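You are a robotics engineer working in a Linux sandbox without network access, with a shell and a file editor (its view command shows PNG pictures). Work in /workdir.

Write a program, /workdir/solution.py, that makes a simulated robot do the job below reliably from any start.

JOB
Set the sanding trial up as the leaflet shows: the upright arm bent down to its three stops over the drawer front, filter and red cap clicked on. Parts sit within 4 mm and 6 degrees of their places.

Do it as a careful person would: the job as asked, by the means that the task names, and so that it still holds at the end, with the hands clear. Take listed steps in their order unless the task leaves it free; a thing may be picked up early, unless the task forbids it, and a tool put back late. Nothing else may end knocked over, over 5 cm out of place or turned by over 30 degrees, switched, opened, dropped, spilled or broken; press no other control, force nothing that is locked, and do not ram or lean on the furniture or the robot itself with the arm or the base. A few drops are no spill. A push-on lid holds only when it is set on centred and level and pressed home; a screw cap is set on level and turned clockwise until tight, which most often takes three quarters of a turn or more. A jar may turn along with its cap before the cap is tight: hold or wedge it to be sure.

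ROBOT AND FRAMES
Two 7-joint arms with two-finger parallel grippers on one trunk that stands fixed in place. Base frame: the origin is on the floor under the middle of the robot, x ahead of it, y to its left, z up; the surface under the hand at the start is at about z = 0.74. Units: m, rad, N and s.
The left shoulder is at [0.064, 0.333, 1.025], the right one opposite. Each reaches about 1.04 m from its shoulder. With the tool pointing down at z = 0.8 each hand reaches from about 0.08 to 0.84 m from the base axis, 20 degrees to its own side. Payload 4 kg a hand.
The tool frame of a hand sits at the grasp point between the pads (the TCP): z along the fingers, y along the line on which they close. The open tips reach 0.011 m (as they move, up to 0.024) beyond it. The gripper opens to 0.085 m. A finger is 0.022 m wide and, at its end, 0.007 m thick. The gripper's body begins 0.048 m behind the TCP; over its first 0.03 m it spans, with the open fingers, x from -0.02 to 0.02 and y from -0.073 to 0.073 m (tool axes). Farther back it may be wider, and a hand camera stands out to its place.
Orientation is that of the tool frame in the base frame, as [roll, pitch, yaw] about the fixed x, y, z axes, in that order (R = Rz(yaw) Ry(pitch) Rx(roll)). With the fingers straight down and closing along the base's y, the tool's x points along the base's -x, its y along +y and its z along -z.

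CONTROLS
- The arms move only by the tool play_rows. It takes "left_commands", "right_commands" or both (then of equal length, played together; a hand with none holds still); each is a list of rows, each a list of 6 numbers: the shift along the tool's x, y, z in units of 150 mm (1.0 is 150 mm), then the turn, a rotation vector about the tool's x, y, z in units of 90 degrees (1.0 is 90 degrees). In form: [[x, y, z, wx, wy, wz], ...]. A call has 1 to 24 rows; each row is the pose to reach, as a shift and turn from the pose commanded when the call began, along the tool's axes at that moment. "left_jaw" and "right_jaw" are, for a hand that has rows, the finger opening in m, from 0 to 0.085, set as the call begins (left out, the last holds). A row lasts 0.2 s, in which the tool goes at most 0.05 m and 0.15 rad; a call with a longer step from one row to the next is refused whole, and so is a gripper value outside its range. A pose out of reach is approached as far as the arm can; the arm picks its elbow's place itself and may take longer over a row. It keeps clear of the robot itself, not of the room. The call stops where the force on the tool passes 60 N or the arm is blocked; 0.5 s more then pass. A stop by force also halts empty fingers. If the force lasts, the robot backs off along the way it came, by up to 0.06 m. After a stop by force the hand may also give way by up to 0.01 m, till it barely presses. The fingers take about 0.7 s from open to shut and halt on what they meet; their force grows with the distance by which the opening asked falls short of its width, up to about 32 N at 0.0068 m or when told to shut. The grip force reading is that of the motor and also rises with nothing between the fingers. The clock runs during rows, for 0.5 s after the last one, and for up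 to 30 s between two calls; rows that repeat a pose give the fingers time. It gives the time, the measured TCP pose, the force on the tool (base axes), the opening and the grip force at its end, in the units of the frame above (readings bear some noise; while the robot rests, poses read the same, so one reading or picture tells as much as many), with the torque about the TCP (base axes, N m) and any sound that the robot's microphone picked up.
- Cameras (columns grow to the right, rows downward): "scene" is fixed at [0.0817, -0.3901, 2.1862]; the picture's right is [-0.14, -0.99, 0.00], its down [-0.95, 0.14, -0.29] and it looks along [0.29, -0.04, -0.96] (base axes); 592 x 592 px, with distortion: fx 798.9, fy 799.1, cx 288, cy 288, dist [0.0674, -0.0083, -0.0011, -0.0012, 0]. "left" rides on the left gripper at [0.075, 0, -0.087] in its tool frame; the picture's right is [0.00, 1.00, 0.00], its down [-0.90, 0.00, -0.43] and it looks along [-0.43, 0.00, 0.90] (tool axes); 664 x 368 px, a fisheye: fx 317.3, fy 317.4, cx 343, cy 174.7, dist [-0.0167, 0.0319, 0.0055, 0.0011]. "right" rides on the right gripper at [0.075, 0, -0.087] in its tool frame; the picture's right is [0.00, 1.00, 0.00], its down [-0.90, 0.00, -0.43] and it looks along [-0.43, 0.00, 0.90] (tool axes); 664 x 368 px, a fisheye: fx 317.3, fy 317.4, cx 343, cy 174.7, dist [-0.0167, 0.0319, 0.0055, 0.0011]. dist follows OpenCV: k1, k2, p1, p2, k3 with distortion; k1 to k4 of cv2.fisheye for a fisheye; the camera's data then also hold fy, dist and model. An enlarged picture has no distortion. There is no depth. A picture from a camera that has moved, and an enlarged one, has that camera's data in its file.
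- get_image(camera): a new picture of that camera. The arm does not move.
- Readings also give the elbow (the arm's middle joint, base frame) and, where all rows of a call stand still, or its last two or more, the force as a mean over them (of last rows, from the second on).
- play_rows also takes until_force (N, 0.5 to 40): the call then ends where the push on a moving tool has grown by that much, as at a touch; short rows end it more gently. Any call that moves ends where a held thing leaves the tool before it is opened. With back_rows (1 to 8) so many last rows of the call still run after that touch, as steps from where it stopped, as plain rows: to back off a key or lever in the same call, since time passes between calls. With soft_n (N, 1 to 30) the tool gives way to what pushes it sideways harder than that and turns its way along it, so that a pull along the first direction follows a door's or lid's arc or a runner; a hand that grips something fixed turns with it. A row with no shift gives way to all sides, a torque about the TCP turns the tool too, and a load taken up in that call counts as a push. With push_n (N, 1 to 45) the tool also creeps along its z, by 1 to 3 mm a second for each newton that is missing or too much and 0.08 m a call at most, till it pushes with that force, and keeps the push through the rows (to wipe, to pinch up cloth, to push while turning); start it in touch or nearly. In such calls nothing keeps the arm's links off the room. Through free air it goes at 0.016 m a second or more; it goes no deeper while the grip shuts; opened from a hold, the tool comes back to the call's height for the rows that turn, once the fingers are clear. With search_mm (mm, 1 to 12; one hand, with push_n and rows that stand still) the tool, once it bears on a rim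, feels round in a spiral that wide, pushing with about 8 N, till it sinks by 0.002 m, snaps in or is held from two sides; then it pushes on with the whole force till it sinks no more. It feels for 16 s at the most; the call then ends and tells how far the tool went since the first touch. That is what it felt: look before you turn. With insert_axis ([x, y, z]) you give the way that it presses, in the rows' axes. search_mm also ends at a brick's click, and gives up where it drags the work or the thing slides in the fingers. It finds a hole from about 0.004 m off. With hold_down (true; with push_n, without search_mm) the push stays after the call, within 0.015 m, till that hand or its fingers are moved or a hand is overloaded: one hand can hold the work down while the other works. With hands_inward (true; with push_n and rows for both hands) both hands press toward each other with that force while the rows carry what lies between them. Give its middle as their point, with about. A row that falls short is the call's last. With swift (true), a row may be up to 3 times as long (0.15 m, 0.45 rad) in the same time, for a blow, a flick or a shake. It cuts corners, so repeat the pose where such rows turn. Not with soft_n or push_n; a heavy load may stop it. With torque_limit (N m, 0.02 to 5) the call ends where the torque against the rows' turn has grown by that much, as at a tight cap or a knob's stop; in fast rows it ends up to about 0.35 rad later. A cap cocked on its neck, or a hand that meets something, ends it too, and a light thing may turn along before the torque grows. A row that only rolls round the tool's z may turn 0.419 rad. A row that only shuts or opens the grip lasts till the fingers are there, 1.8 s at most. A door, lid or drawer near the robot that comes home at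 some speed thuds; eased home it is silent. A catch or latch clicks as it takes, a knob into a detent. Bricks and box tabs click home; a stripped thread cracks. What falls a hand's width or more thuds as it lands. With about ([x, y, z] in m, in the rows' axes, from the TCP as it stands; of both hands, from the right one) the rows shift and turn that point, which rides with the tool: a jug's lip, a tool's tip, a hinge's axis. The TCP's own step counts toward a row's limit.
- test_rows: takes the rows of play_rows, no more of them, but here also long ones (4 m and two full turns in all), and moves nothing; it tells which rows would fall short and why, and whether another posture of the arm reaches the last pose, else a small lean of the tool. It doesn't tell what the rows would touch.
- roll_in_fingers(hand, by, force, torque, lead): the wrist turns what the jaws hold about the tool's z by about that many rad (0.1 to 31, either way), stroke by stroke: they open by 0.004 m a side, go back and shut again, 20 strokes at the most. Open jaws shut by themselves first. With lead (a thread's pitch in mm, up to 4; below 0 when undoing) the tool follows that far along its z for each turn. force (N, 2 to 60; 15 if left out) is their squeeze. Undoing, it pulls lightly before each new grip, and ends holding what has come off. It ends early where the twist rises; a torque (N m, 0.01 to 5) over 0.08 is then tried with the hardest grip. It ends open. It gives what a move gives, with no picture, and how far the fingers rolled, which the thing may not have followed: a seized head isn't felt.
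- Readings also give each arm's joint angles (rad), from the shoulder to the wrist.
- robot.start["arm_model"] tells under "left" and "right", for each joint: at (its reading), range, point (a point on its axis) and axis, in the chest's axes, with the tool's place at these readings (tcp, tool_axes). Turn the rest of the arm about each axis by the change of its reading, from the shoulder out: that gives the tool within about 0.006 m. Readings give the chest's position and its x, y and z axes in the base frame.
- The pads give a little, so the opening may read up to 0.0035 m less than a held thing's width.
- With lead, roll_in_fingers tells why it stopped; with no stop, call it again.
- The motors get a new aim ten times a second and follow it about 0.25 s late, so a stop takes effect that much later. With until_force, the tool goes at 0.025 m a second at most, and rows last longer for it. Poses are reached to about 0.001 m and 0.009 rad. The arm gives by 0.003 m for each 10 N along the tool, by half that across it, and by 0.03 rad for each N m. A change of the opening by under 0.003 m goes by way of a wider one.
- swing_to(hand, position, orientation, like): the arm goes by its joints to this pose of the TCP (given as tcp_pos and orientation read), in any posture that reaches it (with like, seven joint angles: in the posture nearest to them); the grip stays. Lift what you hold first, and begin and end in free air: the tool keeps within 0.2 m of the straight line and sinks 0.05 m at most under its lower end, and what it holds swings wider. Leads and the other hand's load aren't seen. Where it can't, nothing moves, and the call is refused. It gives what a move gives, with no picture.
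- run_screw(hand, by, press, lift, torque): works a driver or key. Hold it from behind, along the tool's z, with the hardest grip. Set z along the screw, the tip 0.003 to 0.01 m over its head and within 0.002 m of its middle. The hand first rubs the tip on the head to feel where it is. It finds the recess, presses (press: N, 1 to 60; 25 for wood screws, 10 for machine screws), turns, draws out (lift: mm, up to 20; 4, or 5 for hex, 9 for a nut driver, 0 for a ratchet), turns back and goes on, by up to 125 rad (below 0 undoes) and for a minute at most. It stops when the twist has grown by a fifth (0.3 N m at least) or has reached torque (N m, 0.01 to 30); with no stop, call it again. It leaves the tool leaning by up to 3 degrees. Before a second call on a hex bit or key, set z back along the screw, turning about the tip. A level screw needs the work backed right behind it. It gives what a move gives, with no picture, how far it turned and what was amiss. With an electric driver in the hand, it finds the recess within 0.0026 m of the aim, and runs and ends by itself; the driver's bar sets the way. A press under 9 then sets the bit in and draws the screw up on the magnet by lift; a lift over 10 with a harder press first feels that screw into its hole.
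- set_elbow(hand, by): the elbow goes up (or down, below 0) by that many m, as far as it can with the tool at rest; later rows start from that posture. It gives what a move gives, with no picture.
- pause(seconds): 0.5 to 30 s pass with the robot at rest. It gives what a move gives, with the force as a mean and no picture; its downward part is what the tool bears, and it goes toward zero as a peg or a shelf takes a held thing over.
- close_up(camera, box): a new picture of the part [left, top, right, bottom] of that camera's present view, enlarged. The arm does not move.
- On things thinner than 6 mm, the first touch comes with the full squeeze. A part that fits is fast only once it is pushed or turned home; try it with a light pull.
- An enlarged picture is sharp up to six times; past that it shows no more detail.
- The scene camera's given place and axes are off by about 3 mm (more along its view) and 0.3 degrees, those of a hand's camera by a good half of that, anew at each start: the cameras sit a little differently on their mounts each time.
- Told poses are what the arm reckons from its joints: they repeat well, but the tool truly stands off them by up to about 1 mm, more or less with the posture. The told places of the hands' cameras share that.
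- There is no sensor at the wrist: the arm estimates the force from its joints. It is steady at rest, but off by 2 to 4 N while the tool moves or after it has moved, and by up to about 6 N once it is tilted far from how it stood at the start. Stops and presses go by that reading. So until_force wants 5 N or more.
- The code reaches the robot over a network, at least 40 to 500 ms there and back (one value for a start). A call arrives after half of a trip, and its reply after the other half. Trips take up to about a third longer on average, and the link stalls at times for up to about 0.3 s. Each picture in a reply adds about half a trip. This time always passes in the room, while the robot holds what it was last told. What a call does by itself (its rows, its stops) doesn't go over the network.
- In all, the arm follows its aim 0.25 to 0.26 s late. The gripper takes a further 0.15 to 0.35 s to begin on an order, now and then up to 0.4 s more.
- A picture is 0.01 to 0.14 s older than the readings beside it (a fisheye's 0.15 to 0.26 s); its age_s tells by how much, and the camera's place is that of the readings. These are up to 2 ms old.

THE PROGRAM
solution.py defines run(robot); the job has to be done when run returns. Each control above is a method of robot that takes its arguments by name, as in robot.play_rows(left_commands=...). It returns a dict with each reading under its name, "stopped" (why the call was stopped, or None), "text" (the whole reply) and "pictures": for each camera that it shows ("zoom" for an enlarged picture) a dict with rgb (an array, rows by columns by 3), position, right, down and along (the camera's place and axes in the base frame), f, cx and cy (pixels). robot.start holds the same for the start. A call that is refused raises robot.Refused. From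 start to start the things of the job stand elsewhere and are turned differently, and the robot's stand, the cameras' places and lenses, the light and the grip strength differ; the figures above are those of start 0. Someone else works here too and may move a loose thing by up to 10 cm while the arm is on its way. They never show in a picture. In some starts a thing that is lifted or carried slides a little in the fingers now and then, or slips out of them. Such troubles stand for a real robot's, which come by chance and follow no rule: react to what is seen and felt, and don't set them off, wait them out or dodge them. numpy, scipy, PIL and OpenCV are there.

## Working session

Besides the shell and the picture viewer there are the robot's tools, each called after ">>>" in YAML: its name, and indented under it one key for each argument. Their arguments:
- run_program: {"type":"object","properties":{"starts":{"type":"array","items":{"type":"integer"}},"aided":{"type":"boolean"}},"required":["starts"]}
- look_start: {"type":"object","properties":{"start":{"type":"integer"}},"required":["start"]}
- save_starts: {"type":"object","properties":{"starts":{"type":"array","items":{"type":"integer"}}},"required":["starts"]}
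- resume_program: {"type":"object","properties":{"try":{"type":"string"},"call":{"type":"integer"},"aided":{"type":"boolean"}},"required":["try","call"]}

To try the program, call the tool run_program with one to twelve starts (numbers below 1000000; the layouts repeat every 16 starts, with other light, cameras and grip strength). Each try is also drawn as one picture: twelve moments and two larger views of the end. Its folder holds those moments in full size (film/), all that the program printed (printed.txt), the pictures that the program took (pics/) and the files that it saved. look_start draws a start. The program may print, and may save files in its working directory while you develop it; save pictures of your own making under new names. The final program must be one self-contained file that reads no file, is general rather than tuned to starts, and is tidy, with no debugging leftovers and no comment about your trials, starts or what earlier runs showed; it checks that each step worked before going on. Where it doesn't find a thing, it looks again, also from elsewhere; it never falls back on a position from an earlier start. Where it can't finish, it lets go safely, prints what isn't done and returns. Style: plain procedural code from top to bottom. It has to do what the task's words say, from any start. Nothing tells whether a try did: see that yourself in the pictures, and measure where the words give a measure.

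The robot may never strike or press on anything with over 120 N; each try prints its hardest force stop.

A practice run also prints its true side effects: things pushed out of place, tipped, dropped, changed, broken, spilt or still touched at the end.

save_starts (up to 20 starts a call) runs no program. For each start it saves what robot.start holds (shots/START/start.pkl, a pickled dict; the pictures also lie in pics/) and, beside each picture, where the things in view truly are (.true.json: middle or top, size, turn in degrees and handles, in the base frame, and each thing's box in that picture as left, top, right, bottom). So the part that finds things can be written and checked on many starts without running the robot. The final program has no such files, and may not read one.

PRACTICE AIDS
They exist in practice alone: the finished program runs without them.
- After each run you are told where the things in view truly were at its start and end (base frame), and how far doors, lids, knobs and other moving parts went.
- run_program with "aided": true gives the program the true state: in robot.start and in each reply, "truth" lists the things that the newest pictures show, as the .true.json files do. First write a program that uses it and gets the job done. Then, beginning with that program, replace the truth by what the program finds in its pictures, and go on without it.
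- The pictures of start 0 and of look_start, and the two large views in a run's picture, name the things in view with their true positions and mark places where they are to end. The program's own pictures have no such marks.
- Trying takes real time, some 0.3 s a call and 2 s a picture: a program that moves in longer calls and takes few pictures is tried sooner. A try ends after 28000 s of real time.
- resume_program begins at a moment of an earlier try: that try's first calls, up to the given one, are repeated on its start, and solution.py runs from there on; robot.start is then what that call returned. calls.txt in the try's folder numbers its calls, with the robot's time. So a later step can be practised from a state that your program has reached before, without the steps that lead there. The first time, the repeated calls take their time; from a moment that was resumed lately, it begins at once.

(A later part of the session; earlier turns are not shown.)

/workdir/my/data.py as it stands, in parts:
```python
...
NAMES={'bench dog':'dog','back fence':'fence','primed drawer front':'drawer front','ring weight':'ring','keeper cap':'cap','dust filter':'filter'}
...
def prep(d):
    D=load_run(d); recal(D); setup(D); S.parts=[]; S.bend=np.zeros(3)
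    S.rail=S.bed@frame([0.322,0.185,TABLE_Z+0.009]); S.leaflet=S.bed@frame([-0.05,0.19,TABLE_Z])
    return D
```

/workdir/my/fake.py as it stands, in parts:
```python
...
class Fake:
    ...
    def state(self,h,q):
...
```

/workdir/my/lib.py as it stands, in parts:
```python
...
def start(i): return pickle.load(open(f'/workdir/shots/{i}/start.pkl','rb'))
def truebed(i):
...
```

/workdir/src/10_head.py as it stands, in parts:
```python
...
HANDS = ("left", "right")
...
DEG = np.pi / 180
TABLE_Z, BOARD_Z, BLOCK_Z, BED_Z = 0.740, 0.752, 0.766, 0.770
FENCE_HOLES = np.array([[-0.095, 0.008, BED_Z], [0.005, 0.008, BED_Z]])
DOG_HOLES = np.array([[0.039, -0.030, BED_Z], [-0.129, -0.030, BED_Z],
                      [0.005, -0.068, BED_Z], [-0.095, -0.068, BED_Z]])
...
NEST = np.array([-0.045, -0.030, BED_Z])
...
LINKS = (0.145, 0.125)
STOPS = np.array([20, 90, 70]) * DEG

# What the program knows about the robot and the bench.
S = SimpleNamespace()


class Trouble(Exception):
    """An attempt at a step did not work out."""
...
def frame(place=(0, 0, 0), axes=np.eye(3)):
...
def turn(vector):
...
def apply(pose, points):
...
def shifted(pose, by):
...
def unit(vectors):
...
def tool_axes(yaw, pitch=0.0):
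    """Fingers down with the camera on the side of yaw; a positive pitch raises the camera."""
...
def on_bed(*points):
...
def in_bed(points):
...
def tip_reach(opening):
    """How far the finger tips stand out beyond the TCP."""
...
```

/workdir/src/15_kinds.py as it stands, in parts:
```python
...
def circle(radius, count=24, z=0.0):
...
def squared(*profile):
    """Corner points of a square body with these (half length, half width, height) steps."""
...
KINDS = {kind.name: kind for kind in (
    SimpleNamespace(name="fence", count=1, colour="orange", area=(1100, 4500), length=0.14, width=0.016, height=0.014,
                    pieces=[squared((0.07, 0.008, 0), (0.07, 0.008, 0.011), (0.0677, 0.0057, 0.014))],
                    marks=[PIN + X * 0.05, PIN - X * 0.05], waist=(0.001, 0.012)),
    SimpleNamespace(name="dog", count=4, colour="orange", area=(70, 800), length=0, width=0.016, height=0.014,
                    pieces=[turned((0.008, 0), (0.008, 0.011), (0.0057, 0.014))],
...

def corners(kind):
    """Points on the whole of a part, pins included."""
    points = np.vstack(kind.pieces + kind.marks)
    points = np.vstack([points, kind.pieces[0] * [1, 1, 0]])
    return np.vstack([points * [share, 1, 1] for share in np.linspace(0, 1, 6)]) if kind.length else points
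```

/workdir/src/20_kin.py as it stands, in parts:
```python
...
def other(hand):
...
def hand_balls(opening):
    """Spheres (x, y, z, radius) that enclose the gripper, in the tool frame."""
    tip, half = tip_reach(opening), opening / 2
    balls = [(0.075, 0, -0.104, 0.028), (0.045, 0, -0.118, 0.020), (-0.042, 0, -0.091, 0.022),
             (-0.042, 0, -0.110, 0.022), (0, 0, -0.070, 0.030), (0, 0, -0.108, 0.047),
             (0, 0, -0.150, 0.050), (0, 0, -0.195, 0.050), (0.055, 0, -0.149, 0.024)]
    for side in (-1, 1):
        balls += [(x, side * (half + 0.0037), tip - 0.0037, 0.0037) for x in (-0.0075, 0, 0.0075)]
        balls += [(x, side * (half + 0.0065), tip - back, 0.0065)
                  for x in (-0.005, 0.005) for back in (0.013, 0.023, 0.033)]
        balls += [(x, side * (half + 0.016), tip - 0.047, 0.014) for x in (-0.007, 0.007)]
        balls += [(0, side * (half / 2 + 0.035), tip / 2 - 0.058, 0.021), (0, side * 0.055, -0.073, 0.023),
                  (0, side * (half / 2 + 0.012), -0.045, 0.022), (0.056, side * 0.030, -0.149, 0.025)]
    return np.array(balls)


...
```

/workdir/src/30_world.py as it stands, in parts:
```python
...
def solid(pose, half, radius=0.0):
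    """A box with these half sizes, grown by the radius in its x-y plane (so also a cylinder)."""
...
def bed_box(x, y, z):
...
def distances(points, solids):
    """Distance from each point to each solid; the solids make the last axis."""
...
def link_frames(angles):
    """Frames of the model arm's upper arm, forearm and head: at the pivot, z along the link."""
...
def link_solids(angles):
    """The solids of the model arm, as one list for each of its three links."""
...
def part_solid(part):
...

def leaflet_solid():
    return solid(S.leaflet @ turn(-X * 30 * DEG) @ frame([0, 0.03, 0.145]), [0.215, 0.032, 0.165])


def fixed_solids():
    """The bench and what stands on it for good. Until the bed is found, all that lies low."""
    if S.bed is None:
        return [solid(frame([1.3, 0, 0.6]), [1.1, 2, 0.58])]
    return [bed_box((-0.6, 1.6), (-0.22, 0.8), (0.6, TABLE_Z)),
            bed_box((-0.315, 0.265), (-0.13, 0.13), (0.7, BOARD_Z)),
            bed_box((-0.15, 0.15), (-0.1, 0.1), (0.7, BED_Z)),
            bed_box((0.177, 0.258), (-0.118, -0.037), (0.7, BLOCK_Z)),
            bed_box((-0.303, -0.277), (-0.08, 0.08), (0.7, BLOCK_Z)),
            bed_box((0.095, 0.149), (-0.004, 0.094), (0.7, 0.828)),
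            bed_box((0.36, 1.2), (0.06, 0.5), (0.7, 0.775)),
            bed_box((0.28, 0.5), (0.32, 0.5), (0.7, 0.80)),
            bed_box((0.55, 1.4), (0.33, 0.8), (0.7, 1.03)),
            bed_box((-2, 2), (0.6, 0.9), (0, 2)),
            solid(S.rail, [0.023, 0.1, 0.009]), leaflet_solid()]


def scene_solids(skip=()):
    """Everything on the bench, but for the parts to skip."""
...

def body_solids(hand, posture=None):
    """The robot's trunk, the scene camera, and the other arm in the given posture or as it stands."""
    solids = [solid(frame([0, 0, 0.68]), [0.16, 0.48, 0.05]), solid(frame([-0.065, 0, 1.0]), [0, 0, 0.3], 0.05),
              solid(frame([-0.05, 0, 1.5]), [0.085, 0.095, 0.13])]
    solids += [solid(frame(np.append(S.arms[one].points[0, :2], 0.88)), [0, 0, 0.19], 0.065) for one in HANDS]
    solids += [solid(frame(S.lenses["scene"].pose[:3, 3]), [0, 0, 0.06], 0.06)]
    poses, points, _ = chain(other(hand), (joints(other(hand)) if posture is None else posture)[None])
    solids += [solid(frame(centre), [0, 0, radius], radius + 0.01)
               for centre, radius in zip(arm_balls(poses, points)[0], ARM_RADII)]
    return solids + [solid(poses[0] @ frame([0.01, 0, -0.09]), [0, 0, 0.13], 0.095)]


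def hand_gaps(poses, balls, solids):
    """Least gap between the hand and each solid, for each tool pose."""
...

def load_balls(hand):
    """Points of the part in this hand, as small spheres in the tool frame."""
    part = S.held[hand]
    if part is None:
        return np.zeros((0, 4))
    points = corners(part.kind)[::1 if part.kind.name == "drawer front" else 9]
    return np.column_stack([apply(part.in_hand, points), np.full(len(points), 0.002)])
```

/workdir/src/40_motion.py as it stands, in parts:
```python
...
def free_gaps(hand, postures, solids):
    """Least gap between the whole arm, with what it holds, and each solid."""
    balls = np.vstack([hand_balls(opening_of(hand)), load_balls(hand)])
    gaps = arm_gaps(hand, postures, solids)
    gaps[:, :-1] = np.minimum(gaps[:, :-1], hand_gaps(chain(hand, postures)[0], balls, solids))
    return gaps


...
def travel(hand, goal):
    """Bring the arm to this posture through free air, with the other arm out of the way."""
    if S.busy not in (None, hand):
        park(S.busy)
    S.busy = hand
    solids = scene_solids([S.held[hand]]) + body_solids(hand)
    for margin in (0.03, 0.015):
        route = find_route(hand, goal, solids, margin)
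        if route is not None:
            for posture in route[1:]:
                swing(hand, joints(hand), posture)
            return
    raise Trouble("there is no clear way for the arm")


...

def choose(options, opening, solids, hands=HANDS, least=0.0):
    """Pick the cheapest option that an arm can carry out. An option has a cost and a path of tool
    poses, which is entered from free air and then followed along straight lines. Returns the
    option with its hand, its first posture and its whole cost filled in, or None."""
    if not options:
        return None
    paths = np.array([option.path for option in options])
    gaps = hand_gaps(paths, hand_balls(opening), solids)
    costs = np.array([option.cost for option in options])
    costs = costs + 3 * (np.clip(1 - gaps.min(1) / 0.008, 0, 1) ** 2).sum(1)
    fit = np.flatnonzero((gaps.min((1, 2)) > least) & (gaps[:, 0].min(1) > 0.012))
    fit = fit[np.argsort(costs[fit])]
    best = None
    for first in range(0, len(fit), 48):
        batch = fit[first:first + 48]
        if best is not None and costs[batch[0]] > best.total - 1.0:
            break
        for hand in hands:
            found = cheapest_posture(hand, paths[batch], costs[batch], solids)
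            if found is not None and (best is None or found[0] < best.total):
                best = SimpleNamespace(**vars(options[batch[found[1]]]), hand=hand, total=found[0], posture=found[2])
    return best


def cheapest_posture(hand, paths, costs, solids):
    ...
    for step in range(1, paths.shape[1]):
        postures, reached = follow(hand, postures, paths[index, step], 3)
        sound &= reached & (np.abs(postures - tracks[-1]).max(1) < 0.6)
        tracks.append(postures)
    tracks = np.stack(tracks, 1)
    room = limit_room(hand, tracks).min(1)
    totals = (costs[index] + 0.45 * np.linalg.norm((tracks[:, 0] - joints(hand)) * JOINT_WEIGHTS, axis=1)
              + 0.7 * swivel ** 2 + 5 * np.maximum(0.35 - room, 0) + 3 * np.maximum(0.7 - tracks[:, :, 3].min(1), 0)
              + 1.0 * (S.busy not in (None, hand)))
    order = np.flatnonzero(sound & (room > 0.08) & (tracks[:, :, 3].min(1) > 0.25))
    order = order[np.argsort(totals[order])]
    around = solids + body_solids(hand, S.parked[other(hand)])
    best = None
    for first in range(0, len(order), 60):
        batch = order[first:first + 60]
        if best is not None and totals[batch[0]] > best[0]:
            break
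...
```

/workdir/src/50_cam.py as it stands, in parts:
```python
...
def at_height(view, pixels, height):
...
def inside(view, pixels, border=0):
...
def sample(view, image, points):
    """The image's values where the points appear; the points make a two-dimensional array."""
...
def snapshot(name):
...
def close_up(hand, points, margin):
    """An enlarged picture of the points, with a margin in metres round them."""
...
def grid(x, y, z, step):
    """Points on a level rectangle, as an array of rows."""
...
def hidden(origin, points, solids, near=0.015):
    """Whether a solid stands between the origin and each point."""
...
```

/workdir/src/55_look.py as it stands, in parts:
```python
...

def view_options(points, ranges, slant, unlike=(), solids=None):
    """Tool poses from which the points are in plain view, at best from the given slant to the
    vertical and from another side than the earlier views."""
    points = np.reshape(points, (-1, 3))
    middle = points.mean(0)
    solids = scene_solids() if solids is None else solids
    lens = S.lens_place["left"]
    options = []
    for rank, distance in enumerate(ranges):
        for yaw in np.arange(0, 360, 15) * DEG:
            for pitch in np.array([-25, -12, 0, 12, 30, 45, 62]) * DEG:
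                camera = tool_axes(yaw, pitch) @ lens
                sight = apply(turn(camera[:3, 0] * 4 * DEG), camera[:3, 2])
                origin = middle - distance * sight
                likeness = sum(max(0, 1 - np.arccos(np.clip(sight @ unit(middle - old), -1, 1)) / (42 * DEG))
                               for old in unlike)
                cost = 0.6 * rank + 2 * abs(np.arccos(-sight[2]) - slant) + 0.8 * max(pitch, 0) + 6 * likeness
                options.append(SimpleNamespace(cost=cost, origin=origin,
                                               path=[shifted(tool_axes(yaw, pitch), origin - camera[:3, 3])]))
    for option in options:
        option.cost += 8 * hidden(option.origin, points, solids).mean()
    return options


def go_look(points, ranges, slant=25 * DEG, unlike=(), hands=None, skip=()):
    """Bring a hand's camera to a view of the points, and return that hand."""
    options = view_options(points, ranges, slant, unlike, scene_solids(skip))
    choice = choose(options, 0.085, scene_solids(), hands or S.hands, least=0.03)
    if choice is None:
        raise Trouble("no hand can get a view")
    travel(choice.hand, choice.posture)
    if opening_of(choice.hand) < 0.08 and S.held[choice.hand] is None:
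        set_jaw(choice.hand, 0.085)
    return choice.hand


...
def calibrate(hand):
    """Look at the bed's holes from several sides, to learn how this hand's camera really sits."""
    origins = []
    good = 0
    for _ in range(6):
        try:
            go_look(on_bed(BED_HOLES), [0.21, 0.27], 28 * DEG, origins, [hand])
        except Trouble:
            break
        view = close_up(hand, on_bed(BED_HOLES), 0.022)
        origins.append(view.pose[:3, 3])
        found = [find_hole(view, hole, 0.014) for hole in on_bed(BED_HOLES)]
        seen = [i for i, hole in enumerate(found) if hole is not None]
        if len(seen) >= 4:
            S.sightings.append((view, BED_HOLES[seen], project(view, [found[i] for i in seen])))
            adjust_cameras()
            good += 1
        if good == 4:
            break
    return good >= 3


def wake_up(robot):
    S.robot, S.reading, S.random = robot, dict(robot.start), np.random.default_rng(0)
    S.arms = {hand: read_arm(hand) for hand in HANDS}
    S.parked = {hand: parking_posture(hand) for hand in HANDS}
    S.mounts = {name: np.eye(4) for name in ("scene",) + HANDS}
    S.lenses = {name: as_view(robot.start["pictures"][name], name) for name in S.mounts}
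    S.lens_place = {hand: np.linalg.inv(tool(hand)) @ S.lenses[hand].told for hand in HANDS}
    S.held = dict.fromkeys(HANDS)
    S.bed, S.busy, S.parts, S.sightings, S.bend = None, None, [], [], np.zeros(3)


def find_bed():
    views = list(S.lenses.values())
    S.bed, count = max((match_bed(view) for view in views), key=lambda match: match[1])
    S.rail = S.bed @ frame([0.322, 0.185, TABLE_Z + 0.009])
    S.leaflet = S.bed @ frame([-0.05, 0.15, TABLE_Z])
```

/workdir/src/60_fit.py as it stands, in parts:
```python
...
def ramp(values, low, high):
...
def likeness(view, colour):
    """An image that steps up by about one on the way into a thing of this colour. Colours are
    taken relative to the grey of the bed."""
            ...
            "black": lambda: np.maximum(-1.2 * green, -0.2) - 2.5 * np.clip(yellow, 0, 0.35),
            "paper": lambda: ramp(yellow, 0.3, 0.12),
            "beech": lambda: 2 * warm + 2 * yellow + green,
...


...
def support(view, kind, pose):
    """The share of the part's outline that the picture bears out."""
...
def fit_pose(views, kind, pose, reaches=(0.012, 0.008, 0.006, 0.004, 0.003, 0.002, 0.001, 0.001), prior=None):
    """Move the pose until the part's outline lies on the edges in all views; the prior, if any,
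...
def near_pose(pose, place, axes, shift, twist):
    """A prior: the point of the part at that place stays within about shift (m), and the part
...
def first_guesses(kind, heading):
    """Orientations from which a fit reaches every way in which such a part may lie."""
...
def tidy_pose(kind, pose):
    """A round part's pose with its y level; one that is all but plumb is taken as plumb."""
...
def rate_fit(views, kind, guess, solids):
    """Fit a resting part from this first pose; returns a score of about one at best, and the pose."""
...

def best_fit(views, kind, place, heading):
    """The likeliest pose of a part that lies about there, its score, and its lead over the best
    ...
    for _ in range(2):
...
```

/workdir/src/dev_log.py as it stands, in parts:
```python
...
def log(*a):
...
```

View /workdir/my/b.png

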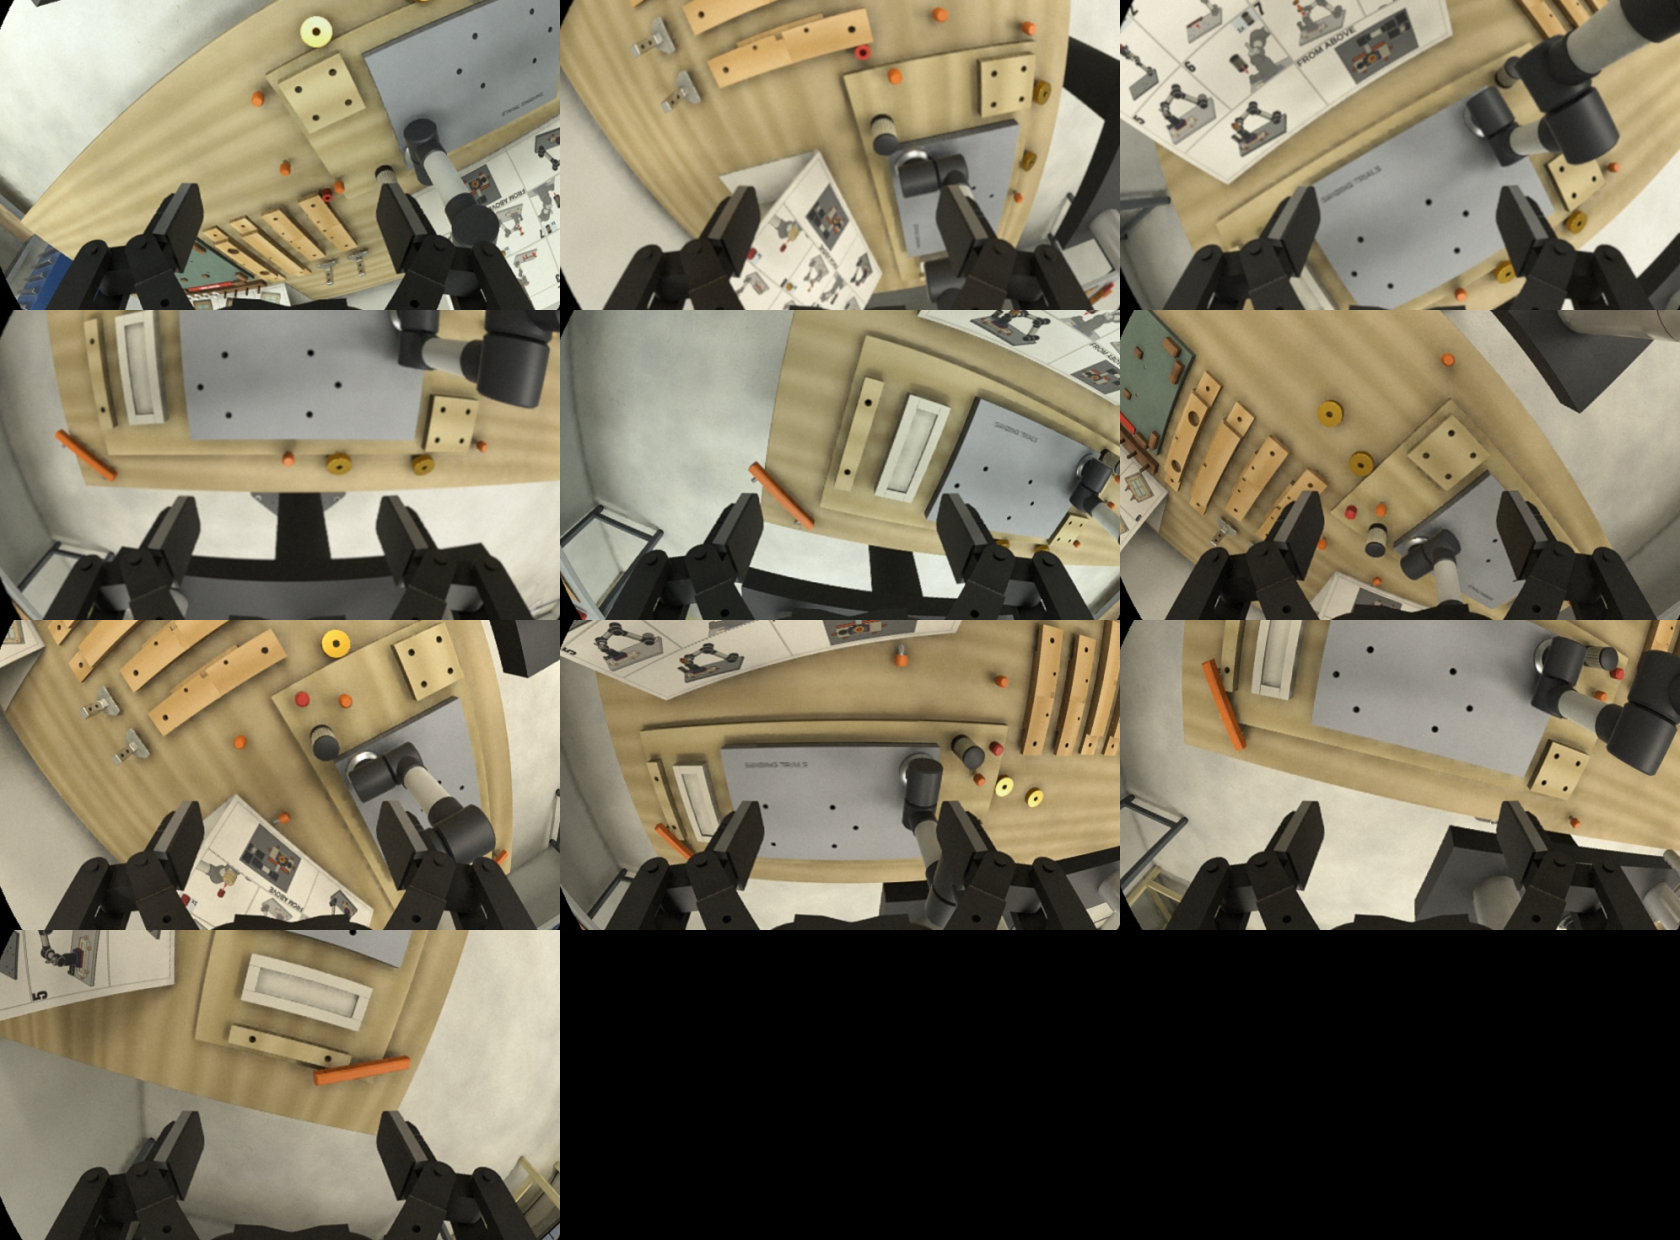

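```bash
cd /workdir && python3 - <<'E'
def sub(p,a,b,cnt=1):
    s=open(p).read(); assert a in s,(p,a); open(p,'w').write(s.replace(a,b))
sub('src/15_kinds.py','(0.07, 0.008, 0.011), (0.0677, 0.0057, 0.014))','(0.07, 0.008, 0.0116), (0.0678, 0.0056, 0.014))')
s=open('src/15_kinds.py').read(); a=s.index('def corners')
open('src/15_kinds.py','w').write(s[:a]+'''def corners(kind):
    """Points all over a part, pins included."""
    body = np.vstack(kind.pieces + [kind.pieces[0] * [1, 1, 0]])
    if kind.length:
        body = np.vstack([body * [share, 1, 1] for share in np.linspace(0, 1, 6)])
    return np.vstack([body[::1 if kind.length else 3]] + [mark[::6] for mark in kind.marks])


def parts_of(kind, placed):
    return [part for part in S.parts if part.kind is kind and part.placed == placed]


def forget(part):
    S.parts = [one for one in S.parts if one is not part]


''')
sub('src/10_head.py','STOPS = np.array([20, 90, 70]) * DEG\n','''STOPS = np.array([20, 90, 70]) * DEG

# All that lies on the bench stays under LOW_Z; hands and their loads travel above HOVER_Z.
LOW_Z, HOVER_Z = 0.805, 0.835
''')
sub('src/30_world.py','''def leaflet_solid():
    return solid(S.leaflet @ turn(-X * 30 * DEG) @ frame([0, 0.03, 0.145]), [0.215, 0.032, 0.165])
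''','''def leaflet_solids():
    return [solid(pose @ turn(-X * 30 * DEG) @ frame([0, 0.03, 0.145]), [0.215, 0.032, 0.165]) for pose in S.leaflets]
''')
sub('src/30_world.py','solid(S.rail, [0.023, 0.1, 0.009]), leaflet_solid()]','solid(S.rail, [0.023, 0.1, 0.009])] + leaflet_solids()')
sub('src/30_world.py','''def body_solids(''','''def airspace_solids(skip=()):
    """What to keep clear of in free flight: also the layer in which unseen things may lie."""
    return scene_solids(skip) + ([] if S.bed is None else [bed_box((-0.6, 1.6), (-0.22, 0.8), (0.6, LOW_Z))])


def body_solids(''')
s=open('src/30_world.py').read(); a=s.index('def load_balls')
open('src/30_world.py','w').write(s[:a]+'''def load_balls(part):
    """Points of a held part, as small spheres in the tool frame."""
    if part is None:
        return np.zeros((0, 4))
    points = apply(part.in_hand, corners(part.kind))
    return np.column_stack([points, np.full(len(points), 0.002)])


''')
sub('src/20_kin.py','''        balls += [(x, side * (half + 0.0037), tip - 0.0037, 0.0037) for x in (-0.0075, 0, 0.0075)]
''','''        balls += [(x, side * (half + 0.0037), tip - 0.0037, 0.0037) for x in (-0.0075, 0, 0.0075)]
        balls += [(x, side * (half + y), tip, 0) for x in (-0.011, 0.011) for y in (0, 0.007)]
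''')
sub('src/40_motion.py','load_balls(hand)])','load_balls(S.held[hand])])')
sub('src/40_motion.py','solids = scene_solids([S.held[hand]]) + body_solids(hand)','solids = airspace_solids([S.held[hand]]) + body_solids(hand)')
sub('src/40_motion.py','for margin in (0.03, 0.015):','for margin in (0.025, 0.012):')
sub('src/40_motion.py','def choose(options, opening, solids, hands=HANDS, least=0.0):','''def crowding(gaps, least=0.0015):
    """The cost of passing near solids, which make the last axis."""
    return np.where(gaps.min(-1) > least, 3 * (np.clip(1 - gaps / 0.007, 0, 1) ** 2).sum(-1), np.inf)


def choose(options, balls, solids, hands, least=0.0015):''')
sub('src/40_motion.py','''    gaps = hand_gaps(paths, hand_balls(opening), solids)
    costs = np.array([option.cost for option in options])
    costs = costs + 3 * (np.clip(1 - gaps.min(1) / 0.008, 0, 1) ** 2).sum(1)
    fit = np.flatnonzero((gaps.min((1, 2)) > least) & (gaps[:, 0].min(1) > 0.012))
''','''    gaps = hand_gaps(paths, balls, solids)
    costs = np.array([option.cost for option in options]) + crowding(gaps.min(1), least)
    fit = np.flatnonzero(np.isfinite(costs) & (gaps[:, [0, -1]].min((1, 2)) > 0.01))
''')
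sub('src/40_motion.py','''              + 1.0 * (S.busy not in (None, hand)))''','''              + 1.0 * (S.busy not in (None, hand)) + 1.5 * (tracks[:, 0, 5] < 0))''')
sub('src/55_look.py','choice = choose(options, 0.085, scene_solids(), hands or S.hands, least=0.03)','choice = choose(options, hand_balls(0.085), airspace_solids(), hands or S.hands, least=0.025)')
sub('src/55_look.py','''            S.sightings.append((view''','''            face = sample(view, view.rgb, on_bed(grid((-0.11, 0.02), (-0.055, -0.005), BED_Z, 0.004)))
            greys.append(np.median(face, axis=(0, 1)) + 4)
            S.greys[hand] = np.median(greys, axis=0)
            S.sightings.append((view''')
sub('src/55_look.py','''    origins = []
    good = 0
''','''    origins, greys = [], []
''')
sub('src/55_look.py','''            good += 1
        if good == 4:
            break
    return good >= 3''','''        if len(greys) == 4:
            break
    return len(greys) >= 3''')
sub('src/55_look.py','''    S.held = dict.fromkeys(HANDS)
''','''    S.held, S.greys, S.overlooked = dict.fromkeys(HANDS), {}, {}
''')
sub('src/55_look.py','S.leaflet = S.bed @ frame([-0.05, 0.15, TABLE_Z])','S.leaflets = [S.bed @ frame([x, 0.15, TABLE_Z]) for x in (-0.12, 0.0)]')
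sub('src/55_look.py','likeness = sum(','sameness = sum(')
sub('src/55_look.py','+ 6 * likeness','+ 6 * sameness')
sub('src/55_look.py','def view_options(points, ranges, slant, unlike=(), solids=None):','def view_options(points, ranges, slant, unlike, solids):')
sub('src/55_look.py','    solids = scene_solids() if solids is None else solids\n','')
sub('src/55_look.py','''    middle = points.mean(0)
''','''    centre = points.mean(0)
''')
sub('src/55_look.py','origin = middle - distance','origin = centre - distance')
sub('src/55_look.py','unit(middle - old)','unit(centre - old)')
sub('src/60_fit.py','''            "paper":''','''            "primed": lambda: ramp(yellow, 0.03, 0.06) * ramp(yellow, 0.24, 0.16) * ramp(green, -0.6, -0.3),
            "paper":''')
s=open('src/60_fit.py').read(); a=s.index('def best_fit')
open('src/60_fit.py','w').write(s[:a]+'''def best_fit(views, kind, place, orientations, solids):
    """The likeliest pose of a part seen about there, its score, and its lead over the best fit
    that points another way."""
    fits, places, anchor = [], [place + Z * rise for rise in (-0.008, 0, 0.008)], kind.pieces[0].mean(0)
    for _ in range(2):
        fits += [rate_fit(views, kind, frame(there) @ axes @ frame(-anchor), solids)
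                 for there in places for axes in orientations]
        score, pose = max(fits, key=lambda fit: fit[0])
        anchor = Z * kind.height / 2
        places = [apply(pose, anchor)]
    rival = max([value for value, there in fits if there[:3, 2] @ pose[:3, 2] < np.cos(30 * DEG)], default=0)
    return pose, score, score - rival


''')
E
cat > src/65_find.py <<'E'
# ---------------------------------------------------------------- finding things on the bench

SURVEY_SPOTS = [(0.27, -0.07), (0.2, 0.13), (0.0, 0.08), (-0.02, -0.1), (-0.3, -0.05), (-0.28, 0.1)]
LEAFLET = SimpleNamespace(colour="paper", height=0.0, pieces=[squared((0.21, 0.04, 0)) + Y * 0.04])
RAIL = SimpleNamespace(colour="beech", height=0.0, pieces=[squared((0.023, 0.1, 0.009))])


def look_over(spots):
    """A wide picture of each spot, from another side than the last times."""
    views = []
    for spot in spots:
        origins = S.overlooked.setdefault(spot, [])
        try:
            hand = go_look(on_bed([*spot, BED_Z] + circle(0.06, 6)), [0.34, 0.40], 20 * DEG, origins[-3:])
        except Trouble:
            continue
        views.append(snapshot(hand))
        origins.append(views[-1].pose[:3, 3])
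    return views


def fit_flat(views, shape, guesses):
    """The best score and pose for a thing that can only shift and turn on the table."""
    fits = []
    for guess in guesses:
        prior = near_pose(guess, guess[:3, 3], np.eye(3), [0.1, 0.1, 1e-5], [1e-4, 1e-4, 1])
        pose, cameras = fit_pose(views, shape, guess, (0.02, 0.015, 0.01, 0.006, 0.004, 0.003), prior)
        fits.append((sum(support(view, shape, pose) for view in cameras), pose))
    return max(fits, key=lambda fit: fit[0])


def find_neighbours(views):
    """Measure where the leaflet and the nearest door rail stand, to keep clear of them."""
    lean = turn(X * 60 * DEG)
    score, pose = fit_flat(views, LEAFLET, [S.bed @ frame([x, y, TABLE_Z]) @ lean
                                            for x in (-0.12, -0.06, 0) for y in (0.155, 0.18, 0.205)])
    if score > 0.6:
        S.leaflets = [pose @ lean.T]
    score, pose = fit_flat(views, RAIL, [S.bed @ frame([x, y, TABLE_Z + 0.009])
                                         for x in (0.3, 0.322, 0.344) for y in (0.16, 0.185, 0.21)])
    if score > 0.6:
        S.rail = pose


def blobs(view, kind):
    """Patches of the picture that may be a part of this kind."""
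    image = likeness(view, "primed" if kind.colour == "white" else kind.colour)
    mask = cv2.morphologyEx(np.uint8(image > 0.45), cv2.MORPH_OPEN, np.ones((3, 3)))
    level = 0.748 + kind.pieces[0][:, 2].mean()
    tall = leaflet_solids() + sum(link_solids(S.bend), [])
    found = []
    for contour in cv2.findContours(mask, cv2.RETR_LIST, cv2.CHAIN_APPROX_NONE)[0]:
        pixels = contour[:, 0].astype(float)
        if len(pixels) < 12 or not inside(view, pixels, 2).all() or cv2.contourArea(contour, True) > 0:
            continue
        rim = np.float32(at_height(view, pixels, level)[:, :2] * 1e3)
        (x, y), sides, angle = cv2.minAreaRect(rim)
        place = np.array([x / 1e3, y / 1e3, level])
        sight, local = unit(place - view.pose[:3, 3]), in_bed(place)
        area = cv2.contourArea(rim) * -sight[2]
        if (kind.area[0] < area < kind.area[1] and (max(sides) > 90) == bool(kind.length) and sight[2] < -0.6
                and -0.5 < local[0] < 0.48 and -0.22 < local[1] < 0.33
                and not hidden(view.pose[:3, 3], place + sight * (0.755 - level) / sight[2], tall, 0)[0]):
            found.append(SimpleNamespace(place=place, sight=sight, area=area,
                                         heading=(angle + 90 * (sides[1] > sides[0])) * DEG))
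    return sorted(found, key=lambda blob: -blob.area)


def candidates(views, kind):
    """Places and headings at which a part of this kind seems to lie; the plainest first."""
    found = sorted(sum((blobs(view, kind) for view in views), []), key=lambda blob: -blob.area)
    groups = []
    while found:
        near = [np.linalg.norm(blob.place - found[0].place) < max(0.02, kind.length / 3, 0.7 * kind.width)
                for blob in found]
        groups.append([blob for blob, close in zip(found, near) if close])
        found = [blob for blob, close in zip(found, near) if not close]
    places = []
    for group in sorted(groups, key=lambda group: -sum(blob.area for blob in group)):
        across = [np.eye(3) - 0.98 * np.outer(blob.sight, blob.sight) for blob in group]
        places.append((np.linalg.solve(sum(across), sum(a @ blob.place for a, blob in zip(across, group))),
                       group[0].heading))
    return places


def measure(kind, place, orientations, skip=()):
    """The pose of the part seen about there, from two or three close views; None if it isn't there."""
    points = place + apply(orientations[0], circle(0.012, 4) + np.outer([1, 0, -1, 0], X * 0.4 * kind.length))
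    views = []
    for slant in np.array([33, 45, 45]) * DEG:
        hand = go_look(points, [0.22, 0.28, 0.33], slant, [view.pose[:3, 3] for view in views], skip=skip)
        views.append(close_up(hand, points, 0.035 if kind.height > 0.03 else 0.025))
        if len(views) > 1:
            pose, score, lead = best_fit(views, kind, place, orientations, scene_solids(skip))
            score = score / (0.75 if kind.name == "filter" else 1)
            if score < 0.35 or (score > 0.72 and lead > 0.1):
                break
    return pose if score > 0.58 else None


def is_known(kind, place):
    return any(part.kind is kind and distances(place, [part_solid(part)])[0] < 0.006 for part in S.parts)


def missing(kind):
    return kind.count - sum(part.kind is kind for part in S.parts)


def take_stock(views):
    """Measure the parts that these wide pictures show and that are not yet known."""
    queue = []
    for kind in KINDS.values():
        fresh = [(place, heading) for place, heading in candidates(views, kind) if not is_known(kind, place)]
        queue += [(max(rank + 1 - missing(kind), 0), -in_bed(place)[0], kind, place, heading)
                  for rank, (place, heading) in enumerate(fresh[:missing(kind) + 3])]
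    for _, _, kind, place, heading in sorted(queue, key=lambda entry: entry[:2]):
        if missing(kind) and not is_known(kind, place):
            try:
                pose = measure(kind, place, first_guesses(kind, heading))
            except Trouble:
                continue
            if pose is not None and not is_known(kind, apply(pose, Z * kind.height / 2)):
                S.parts.append(SimpleNamespace(kind=kind, pose=pose, placed=False, in_hand=None))


def search_for(kind):
    """Look for a loose part of this kind: first round where one was last seen, then everywhere."""
    x, y, _ = np.round(in_bed(S.last_seen), 2)
    for spots in ([(x, y), (x, y)], SURVEY_SPOTS, SURVEY_SPOTS + [(0.38, 0.0), (-0.15, 0.0)]):
        take_stock(look_over(spots))
        if parts_of(kind, False):
            return
    raise Trouble(f"no loose {kind.name} is to be seen")


E
cat > src/70_plan.py <<'E'
# ---------------------------------------------------------------- planning a carry

PLAY = 0.010
SPINS = np.array([turn(Z * angle) for angle in np.arange(0, 360, 15) * DEG])
STAGE_SPOTS = [(-0.045, -0.03, BED_Z), (-0.1, 0.055, BED_Z), (0.0, 0.055, BED_Z), (0.085, -0.065, BED_Z),
               (-0.215, -0.07, BOARD_Z), (-0.215, 0.0, BOARD_Z), (-0.215, 0.07, BOARD_Z)]


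def seats(kind):
    """The places where the next part of this kind belongs."""
    head = link_frames(STOPS)[2]
    if kind.name == "fence":
        places = [on_bed(FENCE_HOLES.mean(0))]
    elif kind.name == "dog":
        places = [hole for hole in on_bed(DOG_HOLES)
                  if all(np.linalg.norm(dog.pose[:3, 3] - hole) > 0.01 for dog in parts_of(kind, True))]
    elif kind.name == "drawer front":
        places = [on_bed(NEST)]
    elif kind.name == "filter":
        places = [apply(head, [0.062, 0, 0.061])]
    else:
        places = [apply(head, -Z * (0.024 + KINDS["ring"].height * len(parts_of(KINDS["ring"], True))))]
    return np.array([frame(place, S.bed[:3, :3]) for place in places])


def final_goals(kind):
    """Poses in which to let go of the part. The drawer front is let go a little above its seat,
    because the fence is in the way of the fingers."""
    poses = (seats(kind)[:, None] @ SPINS[::12 if kind.length else 1]).reshape(-1, 4, 4)
    return frame(Z * 0.005 * (kind.name == "drawer front")) @ poses


def attitudes(kind):
    """The ways in which the part can rest on the bench, in groups, the nearest to upright first."""
    quarter = np.pi / 2
    if kind.name == "fence":
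        return [[turn(Y * quarter), turn(-Y * quarter)], [turn(X * quarter), turn(-X * quarter), turn(X * np.pi)]]
    if kind.name in ("drawer front", "ring"):
        return [[np.eye(4)]]
    groups = [[np.eye(4)], [turn(Y * quarter), turn(Y * quarter) @ turn(Z * np.pi)], [turn(Y * np.pi)]]
    return groups[1:] if kind.name == "dog" else groups


def stage_goals(part, group):
    """Poses at free spots in which the part can be put down to be gripped anew."""
    points, solids, poses = corners(part.kind), scene_solids([part]), []
    for spot in on_bed(STAGE_SPOTS):
        for axes in (frame(axes=S.bed[:3, :3]) @ SPINS[:, None] @ np.array(group)).reshape(-1, 4, 4):
            pose = axes @ frame(-Z * part.kind.height / 2)
            pose = shifted(pose, spot - Z * apply(pose, points)[:, 2].min())
            under = apply(pose, points) * [1, 1, 0] + Z * spot[2]
            if (distances(under + Z * 0.012, solids).min() > 0.0115
                    and np.mean(distances(under, solids).min(1) < 0.001) > 0.9):
                poses.append(pose)
    return np.reshape(poses, (-1, 4, 4))


def stances(part):
    """Poses in which the part may be taken to lie, with their costs: a round part at any spin,
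    the fence also a little rolled, since the closing fingers roll it."""
    if not part.kind.length:
        return part.pose @ SPINS, np.zeros(len(SPINS))
    rolls = np.array([0, -8, 8, -16, 16][:5 if part.kind.name == "fence" else 1])
    about = frame(Z * part.kind.height / 2)
    return np.array([part.pose @ about @ turn(X * roll * DEG) @ np.linalg.inv(about) for roll in rolls]), 0.07 * abs(rolls)


def pinches(kind):
    """(cost, frame, pitch) for the ways to pinch a part; the fingers close along the frame's y."""
    waist = Z * np.mean(kind.waist)
    if not kind.length:
        return [(0, frame(waist), pitch) for pitch in np.arange(-180, 180, 15) * DEG]
    if kind.name == "drawer front":
        return [(0, frame(waist) @ spin, pitch * DEG) for spin in SPINS[::12] for pitch in (-15, 0, 15)]
    return [(25 * abs(x), frame(waist + X * x) @ turn(X * roll) @ spin, pitch)
            for x in (0, -0.025, 0.025) for roll in np.arange(0, 360, 45) * DEG for spin in SPINS[::12]
            for pitch in np.arange(-75, 76, 15) * DEG]


def awkwardness(poses):
    """The cost of the tool leaning, and more so of one finger standing lower than the other."""
    tilt, slope = np.arccos(np.clip(-poses[..., 2, 2], -1, 1)), np.abs(poses[..., 2, 1])
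    return np.where((tilt < 95 * DEG) & (slope < 0.3), (tilt / (45 * DEG)) ** 2 + 6 * slope, np.inf)


def jaw_balls(width):
    """The hand, both opened round a thing of this width and shut on it."""
    shut = hand_balls(width - 0.003)
    return np.vstack([hand_balls(width + PLAY), shut[shut[:, 3] == 0]])


def grips(part, goals, solids):
    """Ways to hold the part that suit both where it lies and one of the goals, the cheapest first."""
    kind, solids, found = part.kind, np.array(solids), []
    sideways, depth = np.reshape(np.meshgrid(np.arange(-8, 9, 2), np.arange(-5, 13)), (2, -1)) * 1e-3
    for cost, pinch, pitch in pinches(kind):
        hold = pinch @ tool_axes(0, pitch)
        ends = [(poses @ hold, costs + awkwardness(poses @ hold)) for poses, costs in (stances(part), (goals, 0))]
        if any(np.isinf(costs).all() for _, costs in ends):
            continue
        width = np.ptp(np.vstack(kind.pieces) @ hold[:3, 1])
        balls, reach = jaw_balls(width), tip_reach(width)
        line = np.linspace(-0.5, 0.5, 15)[:, None] * np.ptp(kind.waist) * tool_axes(0, pitch)[2, :3]
        cover = (ramp(0.011 - np.abs(line[:, :1] - sideways), 0, 0.002) * ramp(depth - line[:, 2:], -0.0005, 0.001)).mean(0)
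        keep = (cover > 0.3) & (depth < line[:, 2].max() + 0.006)
        offsets = np.array([frame([x, 0, z - reach]) for x, z in zip(sideways[keep], depth[keep])])
        own = cost - 4 * np.log(cover[keep]) + 60 * np.abs(sideways[keep]) - 40 * depth[keep]
        totals = own.copy()
        for poses, costs in ends:
            gaps = hand_gaps(poses @ frame(-Z * reach), balls, solids)
            rank = np.argsort(costs + crowding(gaps + 0.004, -0.006))[:10]
            near = gaps[rank].min(0) < max(0.025, gaps[rank].min() + 0.001)
            totals += (costs[rank, None] + crowding(hand_gaps(poses[rank, None] @ offsets, balls, solids[near]))).min(0)
        best = np.argmin(totals)
        in_hand = np.linalg.inv(hold @ offsets[best])
        palm = balls[balls[:, 3] > 0.01]
        room = np.linalg.norm(apply(in_hand, corners(kind))[:, None] - palm[:, :3], axis=2) - palm[:, 3]
        if np.isfinite(totals[best]) and room.min() > -0.002:
            found.append(SimpleNamespace(total=totals[best], cost=own[best], in_hand=in_hand, width=width))
    return sorted(found, key=lambda grip: grip.total)


def hover(pose, balls, rise):
    lowest = (apply(pose, balls[:, :3])[:, 2] - balls[:, 3]).min()
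    return shifted(pose, Z * max(rise, HOVER_Z - lowest))


def grip_options(kind, grip, poses, costs, loaded_first):
    """For each pose of the part, the tool's path: in along its own axis and straight up with the
    part, or the other way round."""
    balls = hand_balls(grip.width + PLAY)
    loaded = np.vstack([balls, load_balls(SimpleNamespace(kind=kind, in_hand=grip.in_hand))])
    tools = poses @ np.linalg.inv(grip.in_hand)
    options = []
    for pose, there, cost in zip(poses, tools, costs + awkwardness(tools)):
        if np.isfinite(cost):
            back = there @ frame(-Z * 0.035)
            path = [hover(back, balls, 0.025), back, there, shifted(there, Z * 0.025), hover(there, loaded, 0.06)]
            options.append(SimpleNamespace(cost=cost, pose=pose, path=path[::-1] if loaded_first else path))
    return options


def plan_carry(part, goals):
    """The cheapest grip, pick-up and put-down that bring the part to one of the goals, or None."""
    if not len(goals):
        return None
    solids, best = scene_solids([part]), None
    for grip in grips(part, goals, solids)[:16]:
        if best is not None and grip.total > best.bound:
            break
        balls = jaw_balls(grip.width)
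        for hand in S.hands:
            pick = choose(grip_options(part.kind, grip, *stances(part), False), balls, solids, [hand])
            put = pick and choose(grip_options(part.kind, grip, goals, 0, True), balls, solids, [hand])
            if put and (best is None or grip.cost + pick.total + put.total < best.total):
                total = grip.cost + pick.total + put.total
                best = SimpleNamespace(total=total, bound=total - 2.0, hand=hand, grip=grip, pick=pick, put=put)
    return best


def plan_way(part, depth=2):
    """The first carry on a way to the part's seat, with at most so many new grips on that way."""
    carry = plan_carry(part, final_goals(part.kind))
    if carry is not None:
        carry.final, carry.goals = True, final_goals(part.kind)
        return carry
    for level, group in enumerate(attitudes(part.kind) * (depth > 0)):
        goals = stage_goals(part, group)
        for _ in range(4):
            carry = plan_carry(part, goals)
            if carry is None:
                break
            alike = np.einsum("nij,ij->n", goals[:, :3, :3], carry.put.pose[:3, :3]) > 1 + 2 * np.cos(40 * DEG)
            staged = SimpleNamespace(**{**vars(part), "pose": carry.put.pose})
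            known, S.parts = S.parts, [staged if one is part else one for one in S.parts]
            onward = plan_way(staged, min(depth - 1, level))
            S.parts = known
            if onward is not None:
                carry.final, carry.goals = False, carry.put.pose[None]
                return carry
            goals = goals[~alike]
    return None


E
cat >> my/data.py <<'E'
def truth_parts(i):
    """parts with poses from the saved truth (orientation of tilted parts guessed)"""
    out=[]
    for t in tl(i):
        if t['name'] not in NAMES: continue
        k=KINDS[NAMES[t['name']]]; tilt=t['tilt']*DEG; A=turn(Z*t['yaw']*DEG)@turn(X*tilt)
        if k.name=='fence' and tilt<.3: A=turn(Z*t['yaw']*DEG)
        p=frame(t['centre'])@A@frame(-Z*(0 if k.name in('dog','fence') else k.height/2))
        out.append(SimpleNamespace(kind=k,pose=tidy_pose(k,p),placed=False,in_hand=None))
    return out
E
sed -i 's/S.leaflet=S.bed@frame(\[-0.05,0.19,TABLE_Z\])/S.leaflets=[S.bed@frame([-0.05,0.19,TABLE_Z])]/' my/data.py
cat > my/t17.py <<'E'
import sys; sys.path.insert(0,'my')
exec(open('my/lib.py').read()); exec(open('my/data.py').read()); exec(open('my/fake.py').read())
for i in map(int,sys.argv[1:]):
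    wake_up(Fake(start(i))); find_bed(); S.bed=truebed(i); T=tl(i)
    for h in HANDS: S.reading.update(S.robot.state(h,S.parked[h]))
    S.hands=[h for h in HANDS if np.linalg.norm((S.arms[h].points[0]-on_bed(NEST))[:2])<0.8]
    lf=[t for t in T if t['name']=='leaflet']
    if lf: S.leaflets=[frame([*lf[0]['centre'][:2],TABLE_Z])@turn(Z*lf[0]['yaw']*DEG)@frame(-Y*.096)]
    rl=[t for t in T if t['name']=='door rail']
    S.rail=S.bed@frame([0.322,0.185,TABLE_Z+0.009])
    if rl: S.rail=frame(min(rl,key=lambda t:np.linalg.norm(t['centre']-S.rail[:3,3]))['centre'],S.bed[:3,:3])
    S.parts=truth_parts(i); print('start',i,S.hands,len(S.parts))
    for k in KINDS.values():
        if k.name=='filter': S.bend=STOPS.copy()
        for part in sorted(parts_of(k,False),key=lambda p:p.pose[2,2]):
            o=f'   {k.name} tilt {np.degrees(np.arccos(np.clip(part.pose[2,2],-1,1))):.0f}:'
            while not part.placed:
                t0=time.time(); c=plan_way(part)
                if c is None: o+=' NO WAY'; break
                tl_=lambda p:np.degrees(np.arccos(np.clip(-p[2,2],-1,1)))
                tip=apply(np.linalg.inv(c.grip.in_hand),Z*tip_reach(c.grip.width))*1e3
                o+=f" [{c.hand[0]} {tl_(c.pick.path[2]):.0f}>{tl_(c.put.path[2]):.0f} tip{tip.round().astype(int)} c{c.total:.1f} {time.time()-t0:.0f}s]"
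                part.pose=c.put.pose; part.placed=c.final
                if c.final and k.name=='drawer front': part.pose=shifted(part.pose,-Z*.005)
            print(o,flush=True)
E
nproc; python3 my/t17.py 0 2
```

```text
2
start 0 ['right'] 10
   fence tilt 0: [r 16>0 tip[0 0 4] c6.7 1s]
   dog tilt 0: [r 0>0 tip[0 0 3] c3.8 1s]
   dog tilt 0: [r 15>15 tip[-8  0  6] c5.0 1s]
   dog tilt 0: [r 15>15 tip[-8  0  6] c5.0 1s]
   dog tilt 0: [r 15>15 tip[-8  0  6] c4.6 1s]
   drawer front tilt 0: [r 0>0 tip[ 0  0 12] c6.2 0s]
   filter tilt 0: [r 0>0 tip[ 0  0 28] c0.7 0s]
   ring tilt 41: [r 4>45 tip[-6  0 11] c6.6 0s]
   ring tilt 0: [r 0>0 tip[0 0 5] c3.8 1s]
   cap tilt 180: [r 15>75 tip[-7  0 12] c10.7 1s] [r 15>90 tip[ 1  0 16] c11.8 0s]
start 2 ['left', 'right'] 10
   fence tilt 90: [l 45>45 tip[-8  4  6] c5.8 2s] [l 45>45 tip[-7  0 11] c6.8 0s]
   dog tilt 0: [r 0>0 tip[0 0 3] c4.4 1s]
   dog tilt 0: [r 0>0 tip[0 0 3] c4.5 1s]
   dog tilt 0: [l 15>15 tip[-8  0  6] c5.1 1s]
   dog tilt 0: [r 15>15 tip[-8  0  6] c5.4 1s]
   drawer front tilt 0: [l 0>0 tip[ 0  0 12] c6.3 0s]
   filter tilt 0: [r 0>0 tip[ 0  0 28] c1.8 1s]
   ring tilt 23: [l 23>0 tip[-2  0  6] c6.1 1s]
   ring tilt 21: [r 15>15 tip[-5  0  3] c6.6 1s]
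   cap tilt 180: [r 15>75 tip[-6  0 10] c9.7 1s] [l 15>90 tip[ 1  0 16] c12.0 1s]
```

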